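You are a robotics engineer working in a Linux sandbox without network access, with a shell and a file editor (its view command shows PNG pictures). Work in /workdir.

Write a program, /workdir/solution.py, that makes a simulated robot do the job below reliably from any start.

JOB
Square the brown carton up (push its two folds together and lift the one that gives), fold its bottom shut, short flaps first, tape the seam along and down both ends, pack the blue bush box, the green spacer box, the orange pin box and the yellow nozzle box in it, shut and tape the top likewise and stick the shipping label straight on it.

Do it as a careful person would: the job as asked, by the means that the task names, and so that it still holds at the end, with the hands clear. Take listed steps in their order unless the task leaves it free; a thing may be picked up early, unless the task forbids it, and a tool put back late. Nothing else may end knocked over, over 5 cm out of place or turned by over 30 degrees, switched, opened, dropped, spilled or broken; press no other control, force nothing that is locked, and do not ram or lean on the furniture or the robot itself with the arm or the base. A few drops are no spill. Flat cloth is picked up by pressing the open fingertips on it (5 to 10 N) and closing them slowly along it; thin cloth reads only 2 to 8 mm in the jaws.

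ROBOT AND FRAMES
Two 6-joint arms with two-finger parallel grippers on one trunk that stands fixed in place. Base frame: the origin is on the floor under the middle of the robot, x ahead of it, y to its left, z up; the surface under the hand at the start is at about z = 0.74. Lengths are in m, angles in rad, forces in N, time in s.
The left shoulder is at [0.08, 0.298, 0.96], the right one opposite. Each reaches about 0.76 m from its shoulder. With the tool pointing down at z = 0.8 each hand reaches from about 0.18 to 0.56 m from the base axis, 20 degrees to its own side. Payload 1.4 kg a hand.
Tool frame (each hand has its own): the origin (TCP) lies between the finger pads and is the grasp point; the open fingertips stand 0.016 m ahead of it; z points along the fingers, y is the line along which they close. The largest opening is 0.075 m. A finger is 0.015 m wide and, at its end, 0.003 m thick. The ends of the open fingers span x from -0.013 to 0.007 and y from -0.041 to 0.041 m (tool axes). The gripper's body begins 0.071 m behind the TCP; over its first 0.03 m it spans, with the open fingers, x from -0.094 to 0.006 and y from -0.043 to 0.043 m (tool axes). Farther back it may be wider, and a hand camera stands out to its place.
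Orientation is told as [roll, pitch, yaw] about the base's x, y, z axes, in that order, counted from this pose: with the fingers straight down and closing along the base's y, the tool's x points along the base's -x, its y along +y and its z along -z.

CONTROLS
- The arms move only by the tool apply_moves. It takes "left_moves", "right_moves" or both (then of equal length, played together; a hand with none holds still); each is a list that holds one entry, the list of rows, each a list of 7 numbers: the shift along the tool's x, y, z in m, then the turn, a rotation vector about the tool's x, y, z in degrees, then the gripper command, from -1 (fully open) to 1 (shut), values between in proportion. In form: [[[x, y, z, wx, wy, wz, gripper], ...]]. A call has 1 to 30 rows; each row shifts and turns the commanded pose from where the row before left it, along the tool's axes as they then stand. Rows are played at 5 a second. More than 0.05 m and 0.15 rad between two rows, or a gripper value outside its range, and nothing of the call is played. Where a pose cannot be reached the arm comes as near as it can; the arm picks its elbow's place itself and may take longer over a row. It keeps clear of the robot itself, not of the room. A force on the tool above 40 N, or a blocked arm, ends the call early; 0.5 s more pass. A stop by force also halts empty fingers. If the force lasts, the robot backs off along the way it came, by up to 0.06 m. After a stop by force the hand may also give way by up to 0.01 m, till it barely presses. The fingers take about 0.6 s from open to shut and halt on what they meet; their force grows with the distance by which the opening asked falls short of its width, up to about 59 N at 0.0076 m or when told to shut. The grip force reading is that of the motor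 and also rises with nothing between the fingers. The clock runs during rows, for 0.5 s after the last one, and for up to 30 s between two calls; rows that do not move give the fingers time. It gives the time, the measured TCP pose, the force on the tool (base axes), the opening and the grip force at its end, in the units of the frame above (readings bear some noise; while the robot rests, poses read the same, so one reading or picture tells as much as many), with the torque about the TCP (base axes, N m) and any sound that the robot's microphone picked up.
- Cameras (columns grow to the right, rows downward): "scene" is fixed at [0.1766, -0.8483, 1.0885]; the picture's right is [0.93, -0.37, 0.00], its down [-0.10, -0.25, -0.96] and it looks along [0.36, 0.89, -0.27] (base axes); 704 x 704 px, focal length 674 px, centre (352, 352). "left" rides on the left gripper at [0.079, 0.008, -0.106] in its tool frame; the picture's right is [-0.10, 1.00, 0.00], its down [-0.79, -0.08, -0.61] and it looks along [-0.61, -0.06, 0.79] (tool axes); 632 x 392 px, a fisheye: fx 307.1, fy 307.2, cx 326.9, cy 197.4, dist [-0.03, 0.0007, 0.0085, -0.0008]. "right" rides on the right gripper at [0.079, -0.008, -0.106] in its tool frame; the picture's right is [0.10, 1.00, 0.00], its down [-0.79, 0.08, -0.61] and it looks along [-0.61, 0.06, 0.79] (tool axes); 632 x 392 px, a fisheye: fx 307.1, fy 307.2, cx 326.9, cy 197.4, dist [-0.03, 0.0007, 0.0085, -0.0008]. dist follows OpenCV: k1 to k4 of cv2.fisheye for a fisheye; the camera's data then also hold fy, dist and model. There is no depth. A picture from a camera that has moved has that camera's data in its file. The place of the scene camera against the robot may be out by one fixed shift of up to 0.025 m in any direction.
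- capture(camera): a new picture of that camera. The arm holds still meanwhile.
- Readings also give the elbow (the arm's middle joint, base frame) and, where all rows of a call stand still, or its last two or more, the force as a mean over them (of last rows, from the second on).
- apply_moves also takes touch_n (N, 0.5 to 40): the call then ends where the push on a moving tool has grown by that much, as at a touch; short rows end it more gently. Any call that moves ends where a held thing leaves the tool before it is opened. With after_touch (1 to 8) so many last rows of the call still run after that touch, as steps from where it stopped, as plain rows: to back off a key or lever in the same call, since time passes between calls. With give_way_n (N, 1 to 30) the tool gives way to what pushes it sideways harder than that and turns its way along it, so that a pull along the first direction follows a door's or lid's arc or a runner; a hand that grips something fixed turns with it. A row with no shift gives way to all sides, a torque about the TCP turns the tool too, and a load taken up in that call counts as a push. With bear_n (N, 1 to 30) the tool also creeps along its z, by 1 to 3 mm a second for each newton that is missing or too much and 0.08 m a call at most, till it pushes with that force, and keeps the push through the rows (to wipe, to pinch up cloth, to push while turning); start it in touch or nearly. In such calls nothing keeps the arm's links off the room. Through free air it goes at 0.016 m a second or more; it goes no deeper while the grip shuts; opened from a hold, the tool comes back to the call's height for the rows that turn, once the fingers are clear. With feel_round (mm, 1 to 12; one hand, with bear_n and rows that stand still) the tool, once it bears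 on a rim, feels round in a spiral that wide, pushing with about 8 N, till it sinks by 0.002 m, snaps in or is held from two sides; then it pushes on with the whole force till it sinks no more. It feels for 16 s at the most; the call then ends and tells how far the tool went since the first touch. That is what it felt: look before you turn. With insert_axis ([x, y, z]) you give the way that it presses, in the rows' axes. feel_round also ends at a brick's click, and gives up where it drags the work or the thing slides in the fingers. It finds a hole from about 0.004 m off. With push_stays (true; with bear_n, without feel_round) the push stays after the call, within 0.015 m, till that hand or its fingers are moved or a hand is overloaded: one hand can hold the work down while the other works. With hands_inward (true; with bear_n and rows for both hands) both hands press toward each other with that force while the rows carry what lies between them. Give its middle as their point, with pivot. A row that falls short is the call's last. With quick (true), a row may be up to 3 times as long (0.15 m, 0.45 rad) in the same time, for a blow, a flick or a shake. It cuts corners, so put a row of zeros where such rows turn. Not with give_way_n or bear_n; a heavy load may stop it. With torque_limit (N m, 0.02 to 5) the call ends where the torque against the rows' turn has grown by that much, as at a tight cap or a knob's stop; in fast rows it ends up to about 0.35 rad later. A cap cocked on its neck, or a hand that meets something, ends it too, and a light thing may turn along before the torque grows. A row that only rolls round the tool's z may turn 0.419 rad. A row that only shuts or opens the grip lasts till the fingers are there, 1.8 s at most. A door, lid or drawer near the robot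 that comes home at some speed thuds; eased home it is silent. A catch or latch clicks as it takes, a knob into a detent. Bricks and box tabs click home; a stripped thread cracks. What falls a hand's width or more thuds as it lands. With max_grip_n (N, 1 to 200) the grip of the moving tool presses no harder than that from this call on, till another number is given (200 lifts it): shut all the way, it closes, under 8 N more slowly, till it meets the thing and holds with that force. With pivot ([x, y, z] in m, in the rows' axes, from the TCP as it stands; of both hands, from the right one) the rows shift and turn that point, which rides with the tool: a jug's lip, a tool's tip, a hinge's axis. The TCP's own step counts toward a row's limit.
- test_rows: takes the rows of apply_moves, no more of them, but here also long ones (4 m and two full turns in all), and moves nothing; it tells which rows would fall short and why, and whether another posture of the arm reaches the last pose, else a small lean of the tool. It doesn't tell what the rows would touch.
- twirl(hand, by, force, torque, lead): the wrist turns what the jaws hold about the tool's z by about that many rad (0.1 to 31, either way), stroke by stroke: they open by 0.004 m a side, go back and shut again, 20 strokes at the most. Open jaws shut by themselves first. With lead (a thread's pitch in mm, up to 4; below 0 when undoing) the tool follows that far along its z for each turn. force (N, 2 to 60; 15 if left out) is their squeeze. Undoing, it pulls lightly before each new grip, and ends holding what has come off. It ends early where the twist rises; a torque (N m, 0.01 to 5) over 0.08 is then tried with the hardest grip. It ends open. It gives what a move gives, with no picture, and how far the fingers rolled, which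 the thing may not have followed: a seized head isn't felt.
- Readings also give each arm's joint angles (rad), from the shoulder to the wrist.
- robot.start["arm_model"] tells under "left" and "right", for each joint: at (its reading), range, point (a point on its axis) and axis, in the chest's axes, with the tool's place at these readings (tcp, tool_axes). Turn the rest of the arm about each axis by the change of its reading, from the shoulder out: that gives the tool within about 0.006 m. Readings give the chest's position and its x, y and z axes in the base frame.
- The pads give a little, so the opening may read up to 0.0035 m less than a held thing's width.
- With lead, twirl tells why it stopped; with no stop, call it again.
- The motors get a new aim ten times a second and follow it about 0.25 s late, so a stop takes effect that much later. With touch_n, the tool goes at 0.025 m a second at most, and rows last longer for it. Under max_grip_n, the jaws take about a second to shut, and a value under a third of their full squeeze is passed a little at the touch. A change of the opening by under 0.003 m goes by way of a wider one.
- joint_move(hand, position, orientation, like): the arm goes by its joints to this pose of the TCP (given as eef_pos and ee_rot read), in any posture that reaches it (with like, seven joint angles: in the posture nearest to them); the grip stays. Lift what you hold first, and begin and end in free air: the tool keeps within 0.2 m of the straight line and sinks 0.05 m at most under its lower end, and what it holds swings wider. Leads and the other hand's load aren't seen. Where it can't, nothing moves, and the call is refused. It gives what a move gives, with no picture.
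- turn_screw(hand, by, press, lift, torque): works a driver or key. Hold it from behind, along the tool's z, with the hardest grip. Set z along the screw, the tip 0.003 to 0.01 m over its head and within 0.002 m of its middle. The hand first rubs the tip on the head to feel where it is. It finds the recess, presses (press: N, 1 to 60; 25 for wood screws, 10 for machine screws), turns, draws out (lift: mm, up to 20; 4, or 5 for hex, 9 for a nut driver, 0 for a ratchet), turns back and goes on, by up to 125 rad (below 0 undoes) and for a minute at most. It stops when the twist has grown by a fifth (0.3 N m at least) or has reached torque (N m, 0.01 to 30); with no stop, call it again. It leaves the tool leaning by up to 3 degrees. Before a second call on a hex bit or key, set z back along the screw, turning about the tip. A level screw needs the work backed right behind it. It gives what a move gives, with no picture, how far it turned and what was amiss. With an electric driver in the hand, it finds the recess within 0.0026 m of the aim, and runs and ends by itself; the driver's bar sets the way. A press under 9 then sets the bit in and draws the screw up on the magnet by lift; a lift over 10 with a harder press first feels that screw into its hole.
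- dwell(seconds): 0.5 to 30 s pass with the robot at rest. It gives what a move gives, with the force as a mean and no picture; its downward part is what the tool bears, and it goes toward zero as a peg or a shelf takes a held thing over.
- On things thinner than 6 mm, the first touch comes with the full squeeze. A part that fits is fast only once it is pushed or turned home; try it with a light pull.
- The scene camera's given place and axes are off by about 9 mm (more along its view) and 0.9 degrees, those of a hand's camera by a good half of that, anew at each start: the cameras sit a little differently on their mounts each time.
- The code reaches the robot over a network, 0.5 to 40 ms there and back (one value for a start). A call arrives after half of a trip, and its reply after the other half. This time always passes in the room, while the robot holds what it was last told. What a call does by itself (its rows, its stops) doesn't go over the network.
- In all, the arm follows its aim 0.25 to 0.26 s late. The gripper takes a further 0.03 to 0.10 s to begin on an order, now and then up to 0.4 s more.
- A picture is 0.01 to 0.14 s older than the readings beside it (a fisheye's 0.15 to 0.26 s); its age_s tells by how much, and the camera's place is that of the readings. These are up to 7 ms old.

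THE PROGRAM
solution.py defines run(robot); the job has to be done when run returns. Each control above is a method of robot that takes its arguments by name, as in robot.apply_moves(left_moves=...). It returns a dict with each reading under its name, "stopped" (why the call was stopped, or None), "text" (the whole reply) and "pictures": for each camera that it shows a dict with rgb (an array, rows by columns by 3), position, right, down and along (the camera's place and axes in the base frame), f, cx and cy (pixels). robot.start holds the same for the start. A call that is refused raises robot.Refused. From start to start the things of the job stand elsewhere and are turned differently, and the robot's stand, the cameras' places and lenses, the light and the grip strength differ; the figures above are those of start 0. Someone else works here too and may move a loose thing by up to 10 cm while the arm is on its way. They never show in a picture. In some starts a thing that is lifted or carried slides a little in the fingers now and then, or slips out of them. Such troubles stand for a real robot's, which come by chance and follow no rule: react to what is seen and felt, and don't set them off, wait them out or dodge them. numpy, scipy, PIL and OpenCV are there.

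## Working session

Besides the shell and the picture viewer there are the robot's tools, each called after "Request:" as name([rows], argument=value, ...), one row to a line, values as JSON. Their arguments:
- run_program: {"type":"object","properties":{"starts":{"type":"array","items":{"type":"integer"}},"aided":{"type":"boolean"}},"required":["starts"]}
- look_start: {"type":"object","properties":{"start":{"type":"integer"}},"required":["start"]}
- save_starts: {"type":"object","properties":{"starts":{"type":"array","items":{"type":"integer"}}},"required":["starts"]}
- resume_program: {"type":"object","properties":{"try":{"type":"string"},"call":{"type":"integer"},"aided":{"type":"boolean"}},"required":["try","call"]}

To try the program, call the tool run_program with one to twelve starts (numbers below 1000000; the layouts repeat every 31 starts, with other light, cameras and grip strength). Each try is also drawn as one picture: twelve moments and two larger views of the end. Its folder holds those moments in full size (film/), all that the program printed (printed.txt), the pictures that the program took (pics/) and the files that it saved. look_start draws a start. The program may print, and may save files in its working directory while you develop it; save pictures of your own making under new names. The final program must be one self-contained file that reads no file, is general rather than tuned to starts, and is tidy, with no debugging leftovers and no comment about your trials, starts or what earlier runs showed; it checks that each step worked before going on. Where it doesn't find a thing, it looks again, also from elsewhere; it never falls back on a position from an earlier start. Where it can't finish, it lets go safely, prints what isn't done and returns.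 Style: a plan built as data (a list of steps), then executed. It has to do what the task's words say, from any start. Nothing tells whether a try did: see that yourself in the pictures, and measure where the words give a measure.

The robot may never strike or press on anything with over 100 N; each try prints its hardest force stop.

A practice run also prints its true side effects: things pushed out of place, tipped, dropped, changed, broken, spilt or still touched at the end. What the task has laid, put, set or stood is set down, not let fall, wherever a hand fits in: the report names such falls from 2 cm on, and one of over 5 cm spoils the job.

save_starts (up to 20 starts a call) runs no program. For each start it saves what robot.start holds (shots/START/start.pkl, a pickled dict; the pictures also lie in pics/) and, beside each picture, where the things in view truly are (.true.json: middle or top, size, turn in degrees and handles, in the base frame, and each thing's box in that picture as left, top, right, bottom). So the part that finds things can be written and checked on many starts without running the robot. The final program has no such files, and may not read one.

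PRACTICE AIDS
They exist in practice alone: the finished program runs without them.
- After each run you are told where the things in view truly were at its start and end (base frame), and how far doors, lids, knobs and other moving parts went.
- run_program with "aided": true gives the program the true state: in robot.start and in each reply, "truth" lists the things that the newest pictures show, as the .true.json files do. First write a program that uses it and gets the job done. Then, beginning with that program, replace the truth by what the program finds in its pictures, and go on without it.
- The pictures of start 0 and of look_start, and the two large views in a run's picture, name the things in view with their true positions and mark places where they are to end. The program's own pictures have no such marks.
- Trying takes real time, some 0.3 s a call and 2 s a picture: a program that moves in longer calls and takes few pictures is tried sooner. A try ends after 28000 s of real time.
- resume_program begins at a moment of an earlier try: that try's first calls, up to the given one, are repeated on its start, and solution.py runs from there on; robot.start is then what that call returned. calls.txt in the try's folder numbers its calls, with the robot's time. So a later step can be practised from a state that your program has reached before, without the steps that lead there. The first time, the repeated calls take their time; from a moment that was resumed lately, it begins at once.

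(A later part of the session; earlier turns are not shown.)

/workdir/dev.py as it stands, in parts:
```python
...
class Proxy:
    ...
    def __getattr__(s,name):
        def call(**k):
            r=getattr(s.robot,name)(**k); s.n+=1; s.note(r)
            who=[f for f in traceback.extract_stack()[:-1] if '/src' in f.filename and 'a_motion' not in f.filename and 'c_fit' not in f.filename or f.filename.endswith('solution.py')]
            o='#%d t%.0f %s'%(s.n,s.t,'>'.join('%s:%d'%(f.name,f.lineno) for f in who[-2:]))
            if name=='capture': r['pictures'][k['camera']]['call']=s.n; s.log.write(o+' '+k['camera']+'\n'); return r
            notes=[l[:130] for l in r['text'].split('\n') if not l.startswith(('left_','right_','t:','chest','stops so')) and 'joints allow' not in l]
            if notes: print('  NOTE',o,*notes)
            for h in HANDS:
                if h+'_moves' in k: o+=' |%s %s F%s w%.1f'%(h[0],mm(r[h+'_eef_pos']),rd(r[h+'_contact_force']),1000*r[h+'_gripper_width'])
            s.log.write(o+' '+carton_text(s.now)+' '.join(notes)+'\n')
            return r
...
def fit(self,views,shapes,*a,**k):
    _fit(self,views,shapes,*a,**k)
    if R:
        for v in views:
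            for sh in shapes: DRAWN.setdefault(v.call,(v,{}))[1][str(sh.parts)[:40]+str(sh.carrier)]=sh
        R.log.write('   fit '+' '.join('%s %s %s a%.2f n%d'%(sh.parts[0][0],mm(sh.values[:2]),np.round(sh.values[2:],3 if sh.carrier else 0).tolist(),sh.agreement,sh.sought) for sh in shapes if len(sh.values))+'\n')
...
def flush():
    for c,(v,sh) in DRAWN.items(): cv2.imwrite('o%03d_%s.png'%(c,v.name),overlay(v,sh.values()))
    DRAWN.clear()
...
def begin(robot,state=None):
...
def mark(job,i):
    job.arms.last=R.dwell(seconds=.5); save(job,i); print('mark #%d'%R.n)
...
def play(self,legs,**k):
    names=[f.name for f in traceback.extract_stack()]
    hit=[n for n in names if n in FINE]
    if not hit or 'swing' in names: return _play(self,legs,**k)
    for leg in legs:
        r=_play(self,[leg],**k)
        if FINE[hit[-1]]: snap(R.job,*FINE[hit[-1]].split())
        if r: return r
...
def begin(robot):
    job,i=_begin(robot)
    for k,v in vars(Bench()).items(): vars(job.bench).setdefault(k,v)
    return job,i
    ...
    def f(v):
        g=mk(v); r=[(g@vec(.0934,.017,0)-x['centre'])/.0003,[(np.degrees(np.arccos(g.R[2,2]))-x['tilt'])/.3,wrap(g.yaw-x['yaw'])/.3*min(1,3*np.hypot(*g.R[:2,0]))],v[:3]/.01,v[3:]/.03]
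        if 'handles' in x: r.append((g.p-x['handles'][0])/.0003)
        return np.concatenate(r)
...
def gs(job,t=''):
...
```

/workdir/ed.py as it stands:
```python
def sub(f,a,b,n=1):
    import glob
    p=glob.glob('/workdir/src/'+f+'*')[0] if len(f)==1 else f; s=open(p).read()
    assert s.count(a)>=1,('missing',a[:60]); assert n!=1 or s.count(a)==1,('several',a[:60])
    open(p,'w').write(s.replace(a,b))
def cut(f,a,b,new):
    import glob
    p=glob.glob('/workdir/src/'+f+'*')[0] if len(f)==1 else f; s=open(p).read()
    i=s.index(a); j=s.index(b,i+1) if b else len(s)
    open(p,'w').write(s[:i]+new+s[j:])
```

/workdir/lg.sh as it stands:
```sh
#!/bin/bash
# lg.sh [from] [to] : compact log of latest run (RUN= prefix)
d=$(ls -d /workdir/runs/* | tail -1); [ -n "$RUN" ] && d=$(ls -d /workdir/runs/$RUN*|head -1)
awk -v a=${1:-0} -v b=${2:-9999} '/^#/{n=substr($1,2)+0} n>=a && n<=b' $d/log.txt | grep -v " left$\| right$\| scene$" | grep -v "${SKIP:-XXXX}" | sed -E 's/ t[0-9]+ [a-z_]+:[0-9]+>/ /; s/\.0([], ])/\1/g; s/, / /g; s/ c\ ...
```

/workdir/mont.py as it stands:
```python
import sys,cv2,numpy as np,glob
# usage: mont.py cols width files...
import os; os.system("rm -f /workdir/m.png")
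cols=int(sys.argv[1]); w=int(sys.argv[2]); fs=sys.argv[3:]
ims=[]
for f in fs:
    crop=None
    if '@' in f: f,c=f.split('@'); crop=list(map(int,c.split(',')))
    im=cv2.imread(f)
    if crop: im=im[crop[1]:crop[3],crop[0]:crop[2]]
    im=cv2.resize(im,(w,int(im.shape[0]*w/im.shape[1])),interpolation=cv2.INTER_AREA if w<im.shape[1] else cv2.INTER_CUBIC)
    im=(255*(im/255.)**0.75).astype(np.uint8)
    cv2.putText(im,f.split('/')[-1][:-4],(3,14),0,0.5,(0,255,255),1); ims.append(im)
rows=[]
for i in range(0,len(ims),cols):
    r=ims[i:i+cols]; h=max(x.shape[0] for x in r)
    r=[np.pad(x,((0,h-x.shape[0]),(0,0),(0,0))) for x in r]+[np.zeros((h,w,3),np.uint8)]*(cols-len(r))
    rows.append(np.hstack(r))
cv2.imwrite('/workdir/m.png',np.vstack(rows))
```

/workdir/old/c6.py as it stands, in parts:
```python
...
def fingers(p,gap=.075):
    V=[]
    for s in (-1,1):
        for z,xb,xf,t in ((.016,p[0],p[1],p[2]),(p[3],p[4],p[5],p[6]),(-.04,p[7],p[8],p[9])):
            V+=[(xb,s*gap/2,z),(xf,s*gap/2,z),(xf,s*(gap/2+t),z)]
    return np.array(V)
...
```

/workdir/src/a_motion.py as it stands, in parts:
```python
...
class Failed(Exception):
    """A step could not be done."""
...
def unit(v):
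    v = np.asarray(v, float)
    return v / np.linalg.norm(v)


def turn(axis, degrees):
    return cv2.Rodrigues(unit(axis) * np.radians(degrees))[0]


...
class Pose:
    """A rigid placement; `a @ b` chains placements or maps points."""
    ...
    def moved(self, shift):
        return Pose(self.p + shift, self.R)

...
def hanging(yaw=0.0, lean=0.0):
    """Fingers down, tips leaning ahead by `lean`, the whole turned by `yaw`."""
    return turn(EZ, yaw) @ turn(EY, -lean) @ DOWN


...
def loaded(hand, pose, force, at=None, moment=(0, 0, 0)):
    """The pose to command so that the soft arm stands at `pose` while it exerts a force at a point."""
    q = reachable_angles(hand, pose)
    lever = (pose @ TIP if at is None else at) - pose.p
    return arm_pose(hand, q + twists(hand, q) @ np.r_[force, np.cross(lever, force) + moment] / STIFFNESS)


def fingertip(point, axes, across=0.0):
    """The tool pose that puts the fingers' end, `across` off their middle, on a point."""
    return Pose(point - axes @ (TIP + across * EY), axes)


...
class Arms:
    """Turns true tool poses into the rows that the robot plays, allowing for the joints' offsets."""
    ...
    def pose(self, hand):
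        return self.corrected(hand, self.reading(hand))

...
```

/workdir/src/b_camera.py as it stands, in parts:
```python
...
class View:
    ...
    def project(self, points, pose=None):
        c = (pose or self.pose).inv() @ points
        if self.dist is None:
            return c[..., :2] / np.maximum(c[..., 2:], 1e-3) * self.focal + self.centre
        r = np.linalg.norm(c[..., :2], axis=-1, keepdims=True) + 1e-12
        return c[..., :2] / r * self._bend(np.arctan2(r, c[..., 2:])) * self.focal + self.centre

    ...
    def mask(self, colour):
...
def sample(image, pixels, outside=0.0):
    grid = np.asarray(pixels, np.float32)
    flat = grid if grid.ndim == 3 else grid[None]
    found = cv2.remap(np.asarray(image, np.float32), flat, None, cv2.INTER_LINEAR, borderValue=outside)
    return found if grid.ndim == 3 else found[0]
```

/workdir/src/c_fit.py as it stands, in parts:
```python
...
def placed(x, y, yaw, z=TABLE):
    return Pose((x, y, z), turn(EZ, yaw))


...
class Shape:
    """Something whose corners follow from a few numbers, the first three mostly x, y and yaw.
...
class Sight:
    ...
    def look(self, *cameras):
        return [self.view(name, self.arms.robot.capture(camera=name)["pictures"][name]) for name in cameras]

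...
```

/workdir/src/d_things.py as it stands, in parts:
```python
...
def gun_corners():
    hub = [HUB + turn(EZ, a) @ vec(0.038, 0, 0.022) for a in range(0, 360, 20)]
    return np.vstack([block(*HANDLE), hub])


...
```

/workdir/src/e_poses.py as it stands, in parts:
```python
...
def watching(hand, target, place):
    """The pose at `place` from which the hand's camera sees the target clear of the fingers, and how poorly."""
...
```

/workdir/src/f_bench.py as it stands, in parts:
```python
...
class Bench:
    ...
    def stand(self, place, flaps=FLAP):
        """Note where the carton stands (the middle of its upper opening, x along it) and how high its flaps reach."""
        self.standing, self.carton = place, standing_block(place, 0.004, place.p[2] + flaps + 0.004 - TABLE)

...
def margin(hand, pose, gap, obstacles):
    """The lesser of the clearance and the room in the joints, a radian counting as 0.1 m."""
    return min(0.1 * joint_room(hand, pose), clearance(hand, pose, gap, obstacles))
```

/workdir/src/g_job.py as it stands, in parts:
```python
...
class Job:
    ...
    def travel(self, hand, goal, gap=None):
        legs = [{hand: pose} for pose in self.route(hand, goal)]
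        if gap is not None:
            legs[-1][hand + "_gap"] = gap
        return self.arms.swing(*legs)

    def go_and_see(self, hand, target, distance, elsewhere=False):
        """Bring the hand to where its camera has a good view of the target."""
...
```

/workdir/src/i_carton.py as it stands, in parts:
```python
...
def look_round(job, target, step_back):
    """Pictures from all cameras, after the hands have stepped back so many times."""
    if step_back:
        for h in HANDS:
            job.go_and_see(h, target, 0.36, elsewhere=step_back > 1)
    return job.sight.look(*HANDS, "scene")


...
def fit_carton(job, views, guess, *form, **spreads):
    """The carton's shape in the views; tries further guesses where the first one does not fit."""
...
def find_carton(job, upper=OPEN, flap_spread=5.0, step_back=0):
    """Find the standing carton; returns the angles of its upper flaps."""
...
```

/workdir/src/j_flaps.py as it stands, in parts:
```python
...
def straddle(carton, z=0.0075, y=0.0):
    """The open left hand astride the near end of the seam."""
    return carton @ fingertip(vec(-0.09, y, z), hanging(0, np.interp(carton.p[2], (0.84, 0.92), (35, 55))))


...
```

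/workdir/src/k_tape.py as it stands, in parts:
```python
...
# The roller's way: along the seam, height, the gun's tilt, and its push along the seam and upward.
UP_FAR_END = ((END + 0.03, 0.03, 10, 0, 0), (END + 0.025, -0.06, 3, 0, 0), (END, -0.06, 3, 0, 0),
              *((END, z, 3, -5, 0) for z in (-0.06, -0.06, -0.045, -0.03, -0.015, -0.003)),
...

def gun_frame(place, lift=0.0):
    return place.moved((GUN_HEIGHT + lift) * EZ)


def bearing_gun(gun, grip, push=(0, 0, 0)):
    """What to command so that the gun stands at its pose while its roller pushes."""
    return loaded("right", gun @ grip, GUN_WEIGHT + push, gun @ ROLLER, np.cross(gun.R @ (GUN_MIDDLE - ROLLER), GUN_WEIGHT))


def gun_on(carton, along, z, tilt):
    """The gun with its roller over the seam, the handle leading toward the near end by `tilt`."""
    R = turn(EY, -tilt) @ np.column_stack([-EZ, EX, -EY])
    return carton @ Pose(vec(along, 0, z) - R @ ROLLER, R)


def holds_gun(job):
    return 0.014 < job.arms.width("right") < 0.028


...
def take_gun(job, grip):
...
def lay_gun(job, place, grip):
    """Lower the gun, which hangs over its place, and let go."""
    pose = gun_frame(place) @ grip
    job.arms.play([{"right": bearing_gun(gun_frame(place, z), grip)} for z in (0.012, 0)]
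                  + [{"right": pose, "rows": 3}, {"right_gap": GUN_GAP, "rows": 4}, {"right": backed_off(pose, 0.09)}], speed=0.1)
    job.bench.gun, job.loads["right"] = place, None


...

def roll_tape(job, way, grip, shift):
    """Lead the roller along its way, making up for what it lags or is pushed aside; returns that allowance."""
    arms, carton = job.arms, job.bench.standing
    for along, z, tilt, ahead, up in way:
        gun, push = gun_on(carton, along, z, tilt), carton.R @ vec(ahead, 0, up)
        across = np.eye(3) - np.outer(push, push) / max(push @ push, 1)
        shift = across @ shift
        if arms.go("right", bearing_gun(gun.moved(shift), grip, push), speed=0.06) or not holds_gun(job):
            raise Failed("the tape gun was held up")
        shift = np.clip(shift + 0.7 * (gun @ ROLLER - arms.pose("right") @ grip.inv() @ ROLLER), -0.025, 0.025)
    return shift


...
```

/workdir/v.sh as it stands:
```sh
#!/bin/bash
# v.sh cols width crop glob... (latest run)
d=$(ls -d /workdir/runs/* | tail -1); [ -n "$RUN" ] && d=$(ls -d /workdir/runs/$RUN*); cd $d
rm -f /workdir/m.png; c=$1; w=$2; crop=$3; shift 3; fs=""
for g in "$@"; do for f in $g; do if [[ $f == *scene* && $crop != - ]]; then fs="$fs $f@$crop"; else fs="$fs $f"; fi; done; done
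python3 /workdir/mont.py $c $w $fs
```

View /workdir/m.png

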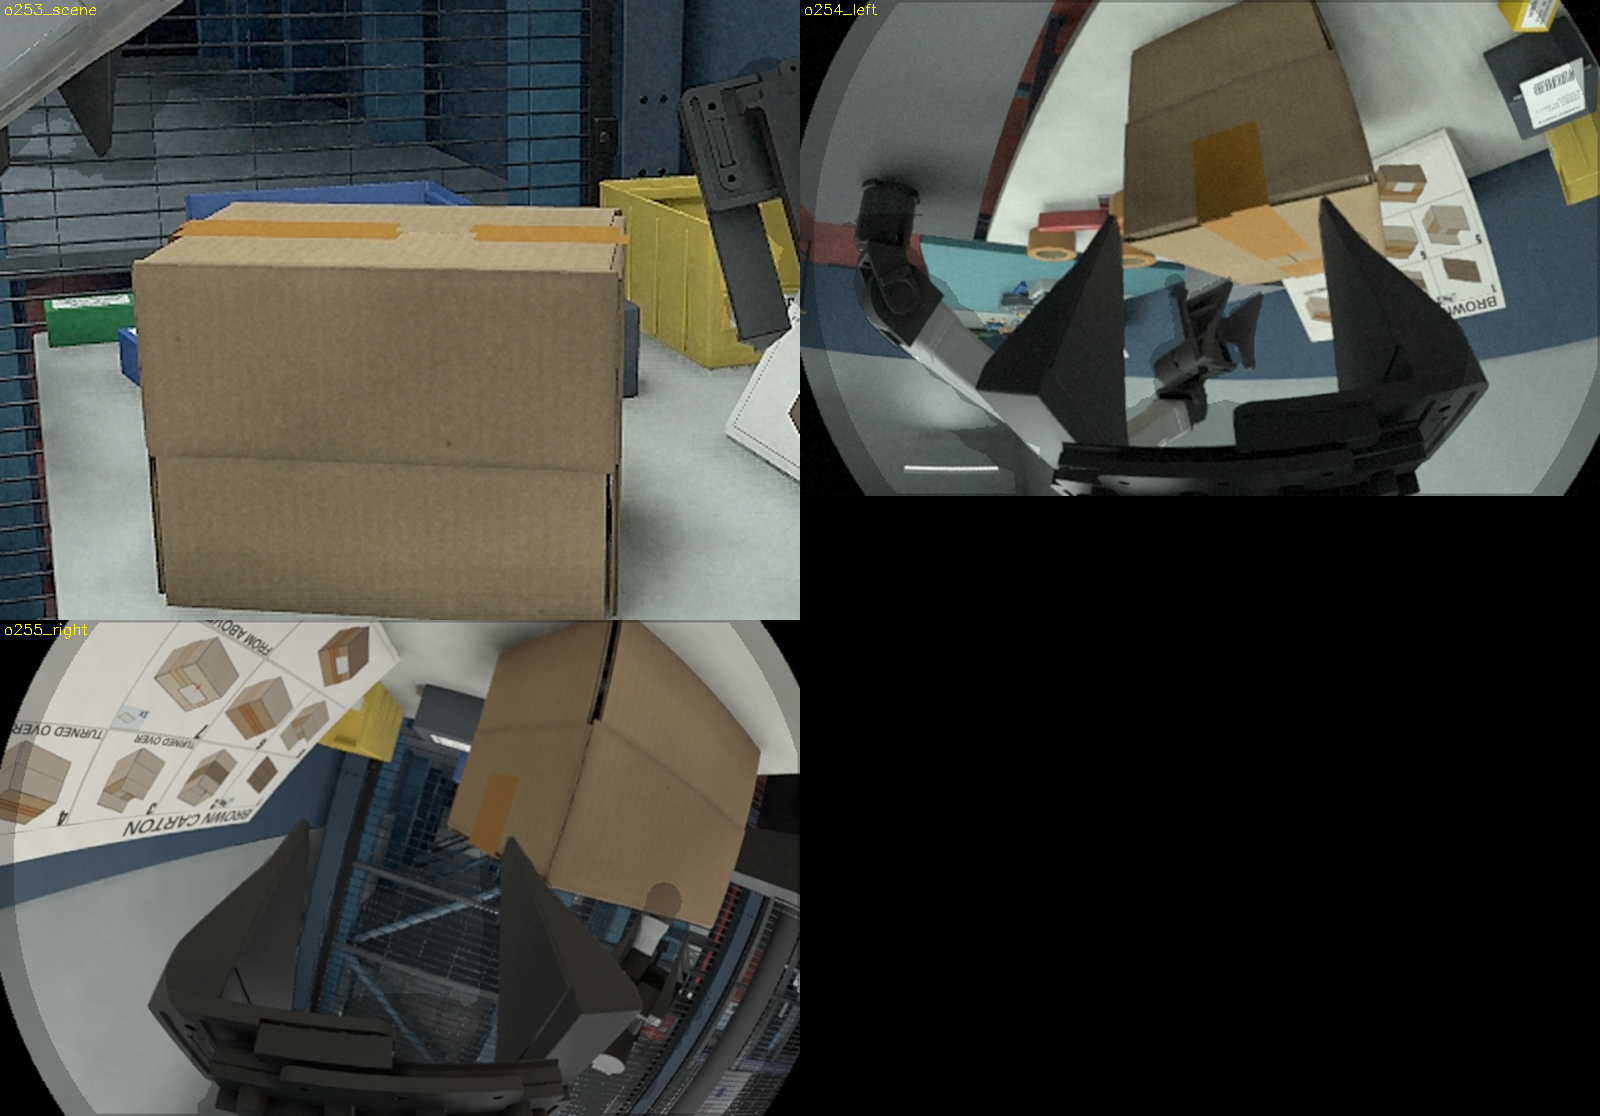

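```bash
cd /workdir; cat src/i_carton.py src/h_boxes.py
```

```text
LYING = np.column_stack([EY, -EZ, -EX])
OPEN, SHUT = (0, 0, 0, 0), (90, 90, 90, 90)


def best_of(hand, choices, track, obstacles=(), gap=0.0, enough=0.03):
    """The first choice whose track leaves the hand enough margin, else the one that leaves most."""
    def room(choice):
        return min(enough, *(margin(hand, pose, gap, obstacles) for pose in track(choice)))

    return max(choices, key=room)


def look_round(job, target, step_back):
    """Pictures from all cameras, after the hands have stepped back so many times."""
    if step_back:
        for h in HANDS:
            job.go_and_see(h, target, 0.36, elsewhere=step_back > 1)
    return job.sight.look(*HANDS, "scene")


def find_flat(job):
    bench = job.bench
    for step_back in range(3):
        shape = job.spot("flat", look_round(job, bench.flat.p, step_back), None if step_back else bench.flat)
        if shape and shape.agreement > 0.6 and np.all(shape.doubt < (0.003, 0.003, 1)):
            bench.flat, bench.carton = shape.place, flat_block(shape.place)
            return
    raise Failed("the flat carton is not to be seen")


def fit_carton(job, views, guess, *form, **spreads):
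    """The carton's shape in the views; tries further guesses where the first one does not fit."""
    guesses = [(0, 0, 0)] + [(r * cos(a), r * sin(a), 0) for r in (0.045, 0.09) for a in range(0, 360, 60)]
    best = None
    for change in guesses[:1] + [(0, 0, 20), (0, 0, -20)] + guesses[1:]:
        shape = carton_shape(vec(*guess.p[:2], guess.yaw) + change, *form, **spreads)
        job.sight.fit(views, [shape], (40, 20, 10, 5, 3))
        if best is None or shape.agreement > best.agreement:
            best = shape
        if best.agreement > 0.7:
            break
    return best if best.agreement > 0.5 else None


def find_carton(job, upper=OPEN, flap_spread=5.0, step_back=0):
    """Find the standing carton; returns the angles of its upper flaps."""
    bench = job.bench
    lower, height = (SHUT, HINGE + 0.0055) if bench.bottom_down else (OPEN, HALF_TUBE)
    for step_back in range(step_back, 3):
        views = look_round(job, bench.standing.p - 0.02 * EZ, step_back)
        shape = fit_carton(job, views, bench.standing, np.eye(3), height, upper, lower, flap_spread=flap_spread)
        if shape and np.all(shape.doubt[:3] < (0.003, 0.003, 1.5)):
            bench.stand(placed(*shape.values[:3], TABLE + height + HINGE))
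            bench.shear = shape.values[3]
            return shape.values[4:8]
    raise Failed("the carton does not stand where it should")


def find_lying(job, tube):
    """The opened carton on its side: its middle and how far its walls lean; None where it is not open."""
    for step_back in (1, 2):
        shape = fit_carton(job, look_round(job, tube.p + HALF_SHORT * EZ, step_back), tube, LYING, HALF_SHORT - 0.001, OPEN, OPEN,
                           shear=8, shear_spread=20)
        if shape:
            half = HALF_LONG + HALF_SHORT * abs(sin(shape.values[3]))
            job.bench.carton = Block(shape.place, (-HALF_TUBE, HALF_TUBE, -half, half, 0, 2 * HALF_SHORT))
            return placed(*shape.values[:3], TABLE + HALF_SHORT), shape.values[3]
    return None


def slide_flat(job):
    """With a fingertip of each hand on it, slide the flat carton to where both can reach its folds."""
    arms, bench = job.arms, job.bench
    goal = flat_of(bench.squaring)

    def on_flat(hand, place, lean, z=0.01):
        point = place @ vec(-0.02, 0.12 * SIDE[hand], z)
        return fingertip(point, place.R @ hanging(bearing(hand, goal.p) - goal.toward(bench.flat, 0.5).yaw, lean))

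    for _ in range(5):
        start = bench.flat
        if np.all(np.less(start.apart(goal), (0.02, 0.09))):
            return
        leans = {h: best_of(h, range(10, 61, 10), lambda lean: [on_flat(h, p, lean, 0.05) for p in (start, goal)],
                            bench.fixtures()) for h in HANDS}
        for h in HANDS:
            job.travel(h, on_flat(h, start, leans[h], 0.07), 0.0)
        find_flat(job)
        if start.apart(bench.flat)[0] < 0.02:
            way = [bench.flat.toward(goal, share) for share in np.linspace(0, 1, 6)]
            arms.play([{h: on_flat(h, way[0], leans[h]) for h in HANDS}]
                      + [{h: loaded(h, on_flat(h, place, leans[h], 0.007), -4 * EZ) for h in HANDS} for place in way[:1] + way]
                      + [{h: on_flat(h, goal, leans[h], z) for h in HANDS} for z in (0.01, 0.09)], speed=0.09)
            bench.flat = goal
            find_flat(job)
    raise Failed("the flat carton does not slide to its place")


def squeezing(tube, angle, force, off=-0.004, up=0.0, **pace):
    """The leg in which both hands push the folds together with the walls at `angle`."""
    along = tube.R @ turn(EX, -0.42 * angle) @ EY
    leg = {h: loaded(h, cradle(h, tube, angle, off, up), -SIDE[h] * force * along) for h in HANDS}
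    return {**leg, **{h + "_gap": cradle_gap(h, angle) for h in HANDS}, **pace}


def pop_open(job, force):
    """Push the folds together and lift the one that gives; where it does not, lay the carton down again."""
    arms = job.arms
    leg = partial(squeezing, tube_of(job.bench.flat))
    stopped = arms.play([leg(0, 0, 0.007, -0.004), leg(0, 0, up=-0.004, rows=3), leg(0, 6, up=-0.003, rows=2),
                         leg(4, 11, rows=2), leg(7, force, rows=3), leg(14, force - 4), leg(22, 9), leg(32, 6, -0.002),
                         leg(43, 4, 0), leg(55, 3, 0)], speed=0.08)
    span = np.linalg.norm(arms.pose("left") @ TIP - arms.pose("right") @ (TIP - arms.width("right") / 2 * EY))
    if not stopped and span < 0.385:
        return True
    arms.play([leg(32, 0, 0.004), leg(14, 0, 0), leg(0, 0, 0.004, 0.003), leg(0, 0, 0.01, 0.06)], speed=0.08)
    return False


def fold_past_square(job):
    """Fold the opened carton well past square, so that it springs back no further than that."""
    arms, tube = job.arms, tube_of(job.bench.flat)
    legs = [squeezing(tube, angle, 2, 0.002) for angle in (68, 80, 88)]
    arms.play(legs + [{"left": cradle("left", tube, 90, off, up)} for off, up in ((0.02, 0.015), (0.05, 0.14))], speed=0.1)
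    job.bench.carton = Block(tube, (-HALF_TUBE, HALF_TUBE, -HALF_LONG, HALF_LONG, 0, 2 * HALF_SHORT))
    job.travel("left", resting("left"))
    over = [{"right": loaded("right", cradle("right", tube, angle), -3 * EZ)} for angle in (100, 112, 124, 132)]
    back = [{"right": cradle("right", tube, *way)} for way in ((120,), (105,), (90,), (78, 0.008, 0.01), (70, 0.02, 0.06))]
    arms.play(over + [{**over[-1], "rows": 20}] + back, speed=0.1)


def square_up(job):
    bench = job.bench
    for force in (18, 20, 23, 26):
        slide_flat(job)
        for h in HANDS:
            job.travel(h, cradle(h, tube_of(bench.flat), 0, 0.007, 0.05), CRADLE_GAP)
        planned = bench.flat
        find_flat(job)
        if planned.apart(bench.flat)[0] < 0.02 and pop_open(job, force):
            fold_past_square(job)
            bench.lying = find_lying(job, tube_of(bench.flat))
            if bench.lying:
                bench.flat = None
                return
        find_flat(job)
    raise Failed("the carton does not open")


def tip_over(job, start, end, half, heights, pitch=70):
    """Clamp the carton between the hands at `start`, roll it a quarter turn away and set it down at `end`.

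    `heights` tells how high the hands have to be as it turns, in equal steps."""
    arms, obstacles = job.arms, job.bench.obstacles("carton")
    shares = np.linspace(0, 1, len(heights))
    way = [(start, 0)] + [(Pose((*start.toward(end, s).p[:2], z), start.toward(end, s).R), 90 * s)
                          for s, z in zip(shares, heights)] + [(end, 90)]

    def track(hand, style):
        ends = [clamp(hand, place, half + 0.03, style[0] - rolled, style[1]) for place, rolled in (way[0], way[-1])]
        return ends[:1] + [clamp(hand, place, half - 0.002, style[0] - rolled, style[1]) for place, rolled in way] + ends[1:]

    styles = list(product(pitch + vec(0, 10, -10, 20, -20), (60, 52, 68, 45)))
    tracks = {h: track(h, best_of(h, styles, partial(track, h), obstacles, CLAMP_GAP, 0.015)) for h in HANDS}
    print("tip", [round(min(margin(h, p, CLAMP_GAP, obstacles) for p in tracks[h]), 3) for h in HANDS])
    for h in HANDS:
        job.travel(h, tracks[h][0], CLAMP_GAP)
    held = [{h: loaded(h, tracks[h][i + 1], -6 * SIDE[h] * place.R[:, 1]) for h in HANDS} for i, (place, _) in enumerate(way)]
    free = [{h: tracks[h][i] for h in HANDS} for i in (1, -2, -1)]
    arms.play(free[:1] + [{**held[0], "rows": 3}] + held[1:-1] + [{**held[-1], "speed": 0.04}] + free[1:], speed=0.1, spin=25)


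def stand_bottom_up(job):
    bench = job.bench
    middle, shear = bench.lying
    start = middle @ Pose((0, -0.02 * sin(shear), 0.02))
    end = placed(bench.work.p[0] + 0.03, (middle.p[1] + bench.work.p[1]) / 2, -12, TABLE + HALF_TUBE)
    tip_over(job, start, end, HALF_LONG, (0.87, 0.9, 0.925, 0.93, 0.93, 0.92, 0.9))
    bench.stand(placed(*(end @ vec(-0.02, 0, 0))[:2], end.yaw - 90, TABLE + HALF_TUBE + HINGE))
    find_carton(job, step_back=1)


BOX_GRIP = 25


def box_balls(size):
    """Balls that fill a box, about the middle of its underside."""
    radius = min(size[1:]) / 2
    x, y = size[0] / 2 - 0.7 * radius, size[1] / 2 - 0.7 * radius
    return np.array([(a * x, b * y, radius, radius) for a in (-1, 0, 1) for b in (-1, 1)])


def holds_box(job, hand, name):
    return abs(job.arms.width(hand) - job.bench.sizes[name][1] + 0.001) < 0.006


def take_box(job, hand, name, grasp):
    """Grip and lift the box; False where it has been moved meanwhile or does not stay in the fingers."""
    arms, bench = job.arms, job.bench
    pose, gap, hold = grasp
    planned = bench.boxes[name]
    job.travel(hand, backed_off(pose, 0.07), gap)
    seen = job.find(name, hand, planned)
    bench.boxes[name] = seen = placed(*seen.p[:2], planned.yaw + wrap(seen.yaw - planned.yaw, 180), seen.p[2])
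    shift, angle = planned.apart(seen)
    if shift > 0.012 or angle > 0.14 or arms.aim(hand).apart(pose)[0] > 0.08:
        return False
    pose = seen @ planned.inv() @ pose
    if not arms.go(hand, backed_off(pose, 0.04), pose, speed=0.1):
        arms.play([{hand + "_gap": 0.0}], max_grip_n=BOX_GRIP)
    if holds_box(job, hand, name):
        arms.go(hand, pose.moved(0.012 * EZ), backed_off(pose, 0.03).moved(0.012 * EZ), speed=0.1)
    if not holds_box(job, hand, name):
        arms.play([{hand + "_gap": gap, "rows": 3}, {hand: backed_off(pose, 0.07)}])
        return False
    job.loads[hand] = carried(hold.inv(), box_balls(bench.sizes[name]))
    del bench.boxes[name]
    return True


def set_box(job, hand, name, place, hold, way_in):
    """Carry the held box through the poses `way_in` to its place and let go; False where it slips out."""
    arms, bench = job.arms, job.bench
    job.travel(hand, way_in[0])
    if holds_box(job, hand, name):
        arms.go(hand, *way_in[1:], (place @ hold).moved(-0.002 * EZ), speed=0.1)
    arrived = holds_box(job, hand, name)
    bench.boxes[name] = place if arrived else placed(*arms.pose(hand).p[:2], 0)
    job.loads[hand] = None
    arms.play([{hand + "_gap": bench.sizes[name][1] + 0.014, "rows": 3}] + [{hand: pose} for pose in way_in[::-1]] * arrived,
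              max_grip_n=200)
    return arrived


def make_room(job):
    """Set aside the boxes that lie where the carton needs room, or where they could not be taken later."""
    bench = job.bench
    for _ in range(16):
        in_the_way = [name for name in BOXES if not bench.well_placed(name, bench.boxes[name])]
        if not in_the_way:
            return
        routes = ((hand, name, bench.route_for(name, hand)) for hand, name in product(HANDS, in_the_way))
        hand, name, route = next((found for found in routes if found[2]), (None, None, None))
        if not route:
            break
        grasp, place = route
        job.travel(HANDS[hand == "left"], resting(HANDS[hand == "left"]))
        if take_box(job, hand, name, grasp):
            set_box(job, hand, name, place, grasp[2], [backed_off(place @ grasp[2], 0.055)])
    raise Failed("there is no way to clear the boxes away from the carton")
```

```bash
cd /workdir; cat > /tmp/e.py <<'E'
from ed import *
cut('k','UP_FAR_END =','def gun_frame','''UP_FAR_END = ((END + 0.03, 0.03, 10, 0, 0), (END + 0.025, -0.055, 3, 0, 0), (END + 0.008, -0.055, 3, 0, 0),
              *((END, z, 3, -5, 0) for z in (-0.055, -0.055, -0.052, -0.04, -0.028, -0.015, -0.003)),
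              (END + 0.006, 0.005, 3, 0, 0), (END, TOP + 0.015, 10, 0, 0), (0.115, TOP + 0.012, 15, 0, 0))
FAR_HALF = tuple((u, TOP, 15, 0, -6) for u in (0.115, 0.115, *np.linspace(0.113, -0.005, 8)))
NEAR_HALF = tuple((u, TOP, tilt, 0, -6) for u, tilt in np.linspace((-0.022, 20), (-0.115, 45), 7))
DOWN_NEAR_END = ((-0.125, TOP + 0.008, 48, 0, 0), (-END - 0.012, TOP, 52, 0, 0), (-END - 0.012, -0.012, 55, 0, 0),
                 *(dab for z in (-0.018, -0.014, -0.028, -0.04, -0.052) for dab in
                   ((-END - 0.005, z, 55, 0, 0), (-END, z, 55, 5, 0))))
TEAR_OFF = ((-END - 0.02, -0.05, 50, 0, 0), (-END - 0.05, -0.01, 20, 0, 0), (-END - 0.03, 0.09, 20, 0, 0))
SEAM = ([(vec(u, 0, 2 * BOARD), EZ) for u in np.linspace(-0.11, 0.11, 12)]
        + [(vec(end * HALF_LONG, 0, z), end * EX) for end in (-1, 1) for z in (-0.01, -0.025, -0.042)])


''')
cut('k','def roll_tape',None,'''def seen_grip(job, grip):
    """How the gun truly sits in the fingers."""
    def slid(v):
        return Pose((v[0], 0, v[1]), turn(EY, v[2])) @ grip.inv()

    shape = Shape(lambda v: slid(v) @ gun_corners(), GUN_PARTS, (0, 0, 0), (0.008, 0.008, 5), "right")
    views = job.sight.look("right", "scene")
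    views[0].hidden = views[0].beyond | ndimage.binary_opening(views[0].mask("dark"), iterations=3)
    job.sight.fit(views, [shape], (30, 15, 6, 3))
    return slid(shape.values).inv() if shape.agreement > 0.3 else grip


def roll_tape(job, way, grip, allowances):
    """Lead the roller along its way. For each push, `allowances` keeps what makes up for the arm's give
    across that push and for where the card was met along it."""
    arms, carton = job.arms, job.bench.standing
    for along, z, tilt, ahead, up in way:
        gun, push = gun_on(carton, along, z, tilt), carton.R @ vec(ahead, 0, up)
        shift = allowances.get((ahead, up), allowances[0, 0])
        if arms.go("right", bearing_gun(gun.moved(shift), grip, push), speed=0.06) or not holds_gun(job):
            raise Failed("the tape gun was held up")
        miss = gun @ ROLLER - arms.pose("right") @ grip.inv() @ ROLLER
        inward = np.outer(push, push) / max(push @ push, 1)
        shift = (np.eye(3) - inward) @ (shift + 0.7 * miss) + inward @ (allowances[0, 0] - miss)
        allowances[ahead, up] = np.clip(shift, -0.025, 0.025)


def lay_strip(job):
    """Tape up the far end, along the seam and down the near end, while the left hand keeps the carton down."""
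    arms, carton = job.arms, job.bench.standing
    place = take_gun(job, TAPING_GRIP)
    job.travel("right", bearing_gun(gun_on(carton, *UP_FAR_END[0][:3]), TAPING_GRIP))
    grip, allowances = seen_grip(job, TAPING_GRIP), {(0, 0): np.zeros(3)}
    roll_tape(job, UP_FAR_END + FAR_HALF, grip, allowances)
    hold = carton @ fingertip(vec(0.0, 0.045, 2 * BOARD), hanging(-25, 28))
    aside = hold.moved(carton.R @ vec(-0.04, 0.12, 0.04))
    arms.play([{"left": straddle(carton)}, {"left": straddle(carton, 0.04)},
               {"left": straddle(carton, 0.06, 0.13), "left_gap": 0.0}, {"left": aside}], speed=0.12)
    roll_tape(job, NEAR_HALF, grip, allowances)
    arms.go("left", hold.moved(0.03 * EZ), hold, loaded("left", hold, -15 * EZ), speed=0.12)
    roll_tape(job, DOWN_NEAR_END + TEAR_OFF, grip, allowances)
    arms.go("left", hold, hold.moved(0.03 * EZ), aside, speed=0.12)
    job.travel("right", bearing_gun(gun_frame(place, 0.05), grip))
    lay_gun(job, place, grip)


def tape_contrast(views, carton, point, outward):
    """How much more strongly coloured the seam is there than the card beside it; None where it is not seen."""
    row = carton @ (point + np.outer((-0.05, -0.04, 0.04, 0.05, -0.012, -0.004, 0.004, 0.012), EY))
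    for view in sorted(views, key=lambda v: -unit(v.pose.p - row[0]) @ carton.R @ outward):
        pixels = view.project(row)
        clear, colour = sample(view.hidden, pixels, 1) == 0, sample(view.saturation, pixels)
        if unit(view.pose.p - row[0]) @ carton.R @ outward > 0.15 and clear[:4].sum() > 1 and clear[4:].sum() > 1:
            return np.median(colour[4:][clear[4:]]) - np.median(colour[:4][clear[:4]])
    return None


def is_taped(job):
    """Look at the seam and both ends, from further places as long as a stretch is hidden."""
    bench, views = job.bench, []
    for left, right in (((-0.17, 0.06, 0.09), (0.22, -0.15, 0.06)), ((-0.12, 0.12, 0.15), (0.14, -0.13, 0.14))):
        for h, place in zip(HANDS, (left, right)):
            target = bench.standing @ vec(-0.05 * SIDE[h], 0, 0)
            job.travel(h, watching(h, target, bench.standing @ place)[0], OPENING)
        views += job.sight.look(*HANDS, "scene")
        find_carton(job, SHUT, views=views)
        contrasts = [tape_contrast(views, bench.standing, *spot) for spot in SEAM]
        print(np.array(contrasts, float).round(2))
        if None not in contrasts:
            break
    return all(contrast > 0.07 for contrast in contrasts if contrast is not None)


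def tape_seam(job):
    for attempt in range(3):
        if attempt:
            carton = job.bench.standing
            job.travel("left", straddle(carton, 0.05), OPENING)
            job.arms.go("left", straddle(carton), loaded("left", straddle(carton), -12 * EZ), speed=0.1)
        lay_strip(job)
        if is_taped(job):
            return
    raise Failed("the tape does not cover the seam")
''')
cut('i','def look_round','def find_flat','''def look_round(job, target, step_back, free=HANDS):
    """Pictures from all cameras, after the free hands have stepped back so many times."""
    for h in free * (step_back > 0):
        job.go_and_see(h, target, 0.36, elsewhere=step_back > 1)
    return job.sight.look(*HANDS, "scene")


''')
cut('i','def find_carton','def find_lying','''def find_carton(job, upper=OPEN, flap_spread=5.0, step_back=0, free=HANDS, views=None):
    """Find the standing carton; returns the angles of its upper flaps."""
    bench = job.bench
    lower, height = (SHUT, HINGE + 0.0055) if bench.bottom_down else (OPEN, HALF_TUBE)
    for step_back in range(step_back, 3):
        if step_back or not views:
            views = look_round(job, bench.standing.p - 0.02 * EZ, step_back, free)
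        shape = fit_carton(job, views, bench.standing, np.eye(3), height, upper, lower, flap_spread=flap_spread)
        if shape and np.all(shape.doubt[:3] < (0.003, 0.003, 1.5)):
            bench.stand(placed(*shape.values[:3], TABLE + height + HINGE), 0.015 if upper is SHUT else FLAP)
            bench.shear = shape.values[3]
            return shape.values[4:8]
    raise Failed("the carton does not stand where it should")


''')
sub('i','''    print("tip", [round(min(margin(h, p, CLAMP_GAP, obstacles) for p in tracks[h]), 3) for h in HANDS])\n''','')
sub('/workdir/dev.py',"if notes: print(","if notes and not all('heard: rip'==x for x in notes): print(")
E
PYTHONPATH=. python3 /tmp/e.py
cat > solution.py <<'E'
import sys; sys.path.insert(0,'/workdir')
import dev
from dev import *
def run(robot):
    job,i=begin(robot); job.bench.stand(job.bench.standing,.015)
    _go=Arms.go; n=[0]
    def go(self,hand,*a,**k):
        r=_go(self,hand,*a,**k)
        if 'roll_tape' in [f.name for f in traceback.extract_stack()]:
            gs(job,str(n[0])); n[0]+=1
        return r
    Arms.go=go
    try: print(find_carton(job,SHUT,step_back=1,free=('right',))); tape_seam(job)
    except Failed as e: print(e)
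    mark(job,7); flush()
E
```

```text
(no output)
```

Request:
resume_program(try="057_start1", call=181, aided=true)

```text
start 1: the program ran to its end; ended at 396 s after 79 calls; force stops 0; side effects: none; picture: runs/061_start1/film.png
truly, at the start (base frame, m): brown carton middle [0.4, -0.095, 0.742], turned -90.0 degrees; blue bush box middle [0.31, 0.274, 0.759], turned 6.0 degrees; brown carton inside top [0.355, -0.095, 0.828], turned -90.0 degrees; green spacer box middle [0.295, 0.195, 0.757], turned -87.0 degrees; orange pin box middle [0.35, 0.132, 0.755], turned 84.0 degrees; yellow nozzle box middle [0.468, 0.174, 0.758], turned -122.0 degrees; shipping label middle [0.57, 0.155, 0.815], turned -90.0 degrees; brown carton left bottom flap middle [0.31, -0.06, 0.749], turned to 0.0 degrees (shut 90.0, open 0.0); brown carton front bottom flap middle [0.306, -0.095, 0.742], turned to 0.0 degrees (shut 90.0, open 0.0); brown carton left wall middle [0.4, -0.06, 0.749], turned to 2.0 degrees (shut 90.0, open 0.0); brown carton back bottom flap middle [0.306, -0.265, 0.752], turned to 0.0 degrees (shut 90.0, open 0.0); brown carton back wall middle [0.4, -0.265, 0.752], turned to 178.0 degrees (shut 90.0, open 0.0); brown carton left top flap middle [0.49, -0.06, 0.749], turned to 0.0 degrees (shut 90.0, open 0.0); brown carton front top flap middle [0.494, -0.095, 0.742], turned to 0.0 degrees (shut 90.0, open 0.0); brown carton right bottom flap middle [0.31, -0.3, 0.745], turned to -0.0 degrees (shut 90.0, open 0.0); notes bin middle [0.47, 0.365, 0.802], turned -90.0 degrees
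truly, at the end (base frame, m): brown carton middle [0.365, -0.201, 0.876], turned -27.0 degrees; blue bush box middle [0.31, 0.273, 0.759], turned 12.0 degrees; brown carton inside top [0.405, -0.124, 0.921], turned -27.0 degrees; green spacer box middle [0.263, 0.431, 0.757], turned -90.0 degrees; orange pin box middle [0.35, 0.132, 0.755], turned 84.0 degrees; yellow nozzle box middle [0.468, 0.174, 0.758], turned -122.0 degrees; shipping label middle [0.57, 0.155, 0.815], turned -90.0 degrees; brown carton left bottom flap middle [0.333, -0.085, 0.917], turned to 98.7 degrees (shut 90.0, open 0.0); brown carton left wall middle [0.294, -0.067, 0.876], turned to 91.7 degrees (shut 90.0, open 0.0); brown carton back bottom flap middle [0.42, -0.082, 0.927], turned to 90.3 degrees (shut 90.0, open 0.0); brown carton right wall middle [0.511, -0.178, 0.876], turned to 91.7 degrees (shut 90.0, open 0.0); brown carton right bottom flap middle [0.472, -0.159, 0.923], turned to 90.0 degrees (shut 90.0, open 0.0); brown carton back wall middle [0.44, -0.044, 0.876], turned to 88.3 degrees (shut 90.0, open 0.0); brown carton front bottom flap middle [0.385, -0.162, 0.927], turned to 90.2 degrees (shut 90.0, open 0.0); brown carton left top flap middle [0.294, -0.067, 0.787], turned to -0.0 degrees (shut 90.0, open 0.0); red tape gun middle [0.42, -0.476, 0.769], turned 30.0 degrees
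truly, parts that move: brown carton left bottom flap turns from 90 (shut) to 0 (open) degrees: 0 at the start, 0 to 98.8 on the way, 98.7 at the end; brown carton front bottom flap turns from 90 (shut) to 0 (open) degrees: 0 at the start, 0 to 90.3 on the way, 90.2 at the end; brown carton left wall turns from 90 (shut) to 0 (open) degrees: 2 at the start, 2 to 91.8 on the way, 91.7 at the end; brown carton back bottom flap turns from 90 (shut) to 0 (open) degrees: 0 at the start, 0 to 90.3 on the way, 90.3 at the end; brown carton back wall turns from 90 (shut) to 0 (open) degrees: 178 at the start, 88.2 to 178 on the way, 88.3 at the end; brown carton left top flap turns from 90 (shut) to 0 (open) degrees: 0 at the start, 0 to 0 on the way, -0 at the end; brown carton front top flap turns from 90 (shut) to 0 (open) degrees: 0 at the start, 0 to 4.8 on the way, 2 at the end; brown carton right bottom flap turns from 90 (shut) to 0 (open) degrees: -0 at the start, -0 to 90 on the way, 90 at the end
from 057_start1/state_06_181_263.1.pk 0.0008
[90.    91.512 90.    91.16 ]
  NOTE #249 t364 roll_tape:116>go:8 heard: snap
[0.35 0.34 0.32 0.3  0.29 0.27 0.25 0.25 0.25 0.24 0.26 0.13 0.43 0.43 0.42 0.25 0.22 0.18]
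mark #260
```

```bash
cd /workdir; cat $(ls -d runs/*|tail -1)/gun.txt | sed 's/ s-*[01] h-*[01]//' | head -50; ./lg.sh | grep fit; ./v.sh 4 480 100,100,600,480 'o19[4-9]*.png' 'o2*.png' 
```

```text
0 r[166 10 35] true[165 9 32] t10 c[0 -85 -48]  E[1 2 -4]
1 r[161 10 -52] true[159 9 -56] s2 h2 t3 c[0 -85 -48]  E[0 2 -4]
2 r[144 9 -56] true[143 7 -60] s2 h1 t3 c[0 -85 -48]  E[0 1 -2]
3 r[130 9 -54] true[135 6 -58] s2 h1 t3 c[0 -85 -48]  E[-4 1 -3]
4 r[130 9 -55] true[134 7 -57] s2 h-0 t4 c[0 -85 -48]  E[-5 1 -3]
5 r[130 9 -52] true[133 6 -55] s2 h1 t3 c[-1 -86 -47]  E[-5 1 -2]
6 r[129 9 -40] true[134 7 -44] s2 h0 t4 c[-2 -86 -46] heard: rip E[-5 0 -1]
7 r[127 9 -28] true[131 7 -31] s2 h-1 t3 c[-3 -86 -45]  E[-5 0 -1]
8 r[125 9 -14] true[130 7 -18] s2 h0 t3 c[-4 -86 -44] heard: rip E[-5 0 -1]
9 r[123 10 -1] true[127 7 -4] s2 h0 t3 c[-5 -86 -43] heard: rip E[-5 1 -2]
10 r[145 9 6] true[142 9 3] s2 h-1 t3 c[0 -85 -48]  E[0 2 -3]
11 r[133 10 35] true[132 8 31] s2 h0 t10 c[0 -85 -48]  E[1 1 -3]
12 r[114 10 31] true[112 9 29] s2 h0 t14 c[0 -85 -48]  E[0 1 -2]
13 r[109 8 17] true[107 7 17] s2 h-0 t14 c[0 -85 -48] heard: rip E[1 1 -8]
14 r[114 10 17] true[111 12 17] t14 c[0 -85 -48]  E[1 1 -9]
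15 r[113 11 18] true[111 13 17] t14 c[0 -85 -48]  E[1 1 -9]
16 r[104 9 18] true[104 10 17] t15 c[0 -85 -48]  E[0 0 -7]
17 r[84 7 18] true[86 6 18] s2 h-0 t16 c[0 -85 -48] heard: rip E[0 1 -7]
18 r[63 9 17] true[64 9 18] s2 h-1 t16 c[0 -85 -48]  E[0 1 -8]
19 r[45 10 17] true[46 9 18] s2 h-1 t16 c[0 -85 -48] heard: rip E[0 1 -7]
20 r[27 10 17] true[27 9 18] s2 h0 t16 c[0 -85 -48]  E[0 1 -8]
21 r[12 8 17] true[13 7 18] s2 h-0 t16 c[0 -85 -48] heard: rip E[0 2 -8]
22 r[-4 10 17] true[-3 9 18] s2 h-0 t16 c[0 -85 -48] heard: rip E[0 1 -7]
23 r[-26 9 17] true[-26 8 17] s2 h-0 t20 c[0 -85 -48] heard: rip E[1 2 -9]
24 r[-40 9 16] true[-41 8 17] s2 h-0 t24 c[0 -85 -48] heard: rip E[1 2 -9]
25 r[-54 10 16] true[-52 10 18] s1 h-2 t29 c[0 -85 -48]  E[1 1 -8]
26 r[-70 10 16] true[-70 9 18] s1 h-2 t33 c[0 -85 -48] heard: rip E[1 2 -9]
27 r[-86 8 16] true[-87 7 17] s1 h-2 t37 c[0 -85 -48] heard: rip E[4 4 -12]
28 r[-100 9 15] true[-100 8 18] t42 c[0 -85 -48] heard: rip E[4 4 -11]
29 r[-115 9 15] true[-114 9 17] s1 h-2 t46 c[0 -85 -48]  E[3 3 -10]
30 r[-128 10 26] true[-131 11 27] t48 c[0 -85 -48]  E[3 2 -3]
31 r[-149 8 20] true[-151 10 21] t53 c[0 -85 -48]  E[4 4 -4]
32 r[-147 10 -11] true[-150 10 -11] t55 c[0 -85 -48]  E[3 2 -3]
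33 r[-141 8 -18] true[-145 9 -18] t56 c[0 -85 -48]  E[4 4 -4]
34 r[-132 7 -16] true[-140 8 -17] t56 c[0 -85 -48] heard: rip E[9 4 -4]
35 r[-143 13 -13] true[-147 13 -13] s-0 h-2 t55 c[0 -84 -48]  E[4 2 -3]
36 r[-129 9 -13] true[-136 10 -14] t56 c[2 -84 -48] heard: rip E[9 3 -3]
37 r[-143 9 -28] true[-145 9 -28] t55 c[2 -84 -48]  E[6 5 -4]
38 r[-127 10 -28] true[-135 11 -30] t55 c[5 -84 -48] heard: rip E[10 4 -4]
39 r[-140 10 -38] true[-144 11 -39] t55 c[5 -84 -48]  E[4 2 -3]
40 r[-125 12 -40] true[-133 13 -41] t55 c[6 -83 -48] heard: rip E[12 6 -6]
41 r[-139 7 -51] true[-144 6 -53] s1 h-2 t55 c[6 -83 -48]  E[5 4 -4]
42 r[-125 10 -54] true[-132 10 -54] t55 c[6 -83 -48]  E[11 5 -4]
43 r[-156 10 -50] true[-160 8 -52] s1 h-2 t50 c[6 -83 -48]  E[3 2 -3]
44 r[-185 12 -7] true[-188 7 -8] s2 h-0 t20 c[6 -83 -48]  E[0 0 -2]
45 r[-165 8 91] true[-172 5 90] s2 h-0 t19 c[6 -83 -48] heard: snap E[1 2 -3]
   fit card [397 -123] [-27 -1 90 92 90 91 -0 2 0 -0] a0.88 n557
   fit red [329 -542] [11] a0.55 n82
   fit red [329 -542] [11] a0.56 n82
   fit red [337 -538] [29] a0.66 n125
   fit red [337 -538] [29] a0.67 n123
   fit red [5 -15] [-2.054] a0.53 n118
   fit card [401 -120] [-28 -2 88 90 90 89 -0 -1 -0 1] a0.87 n543
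```

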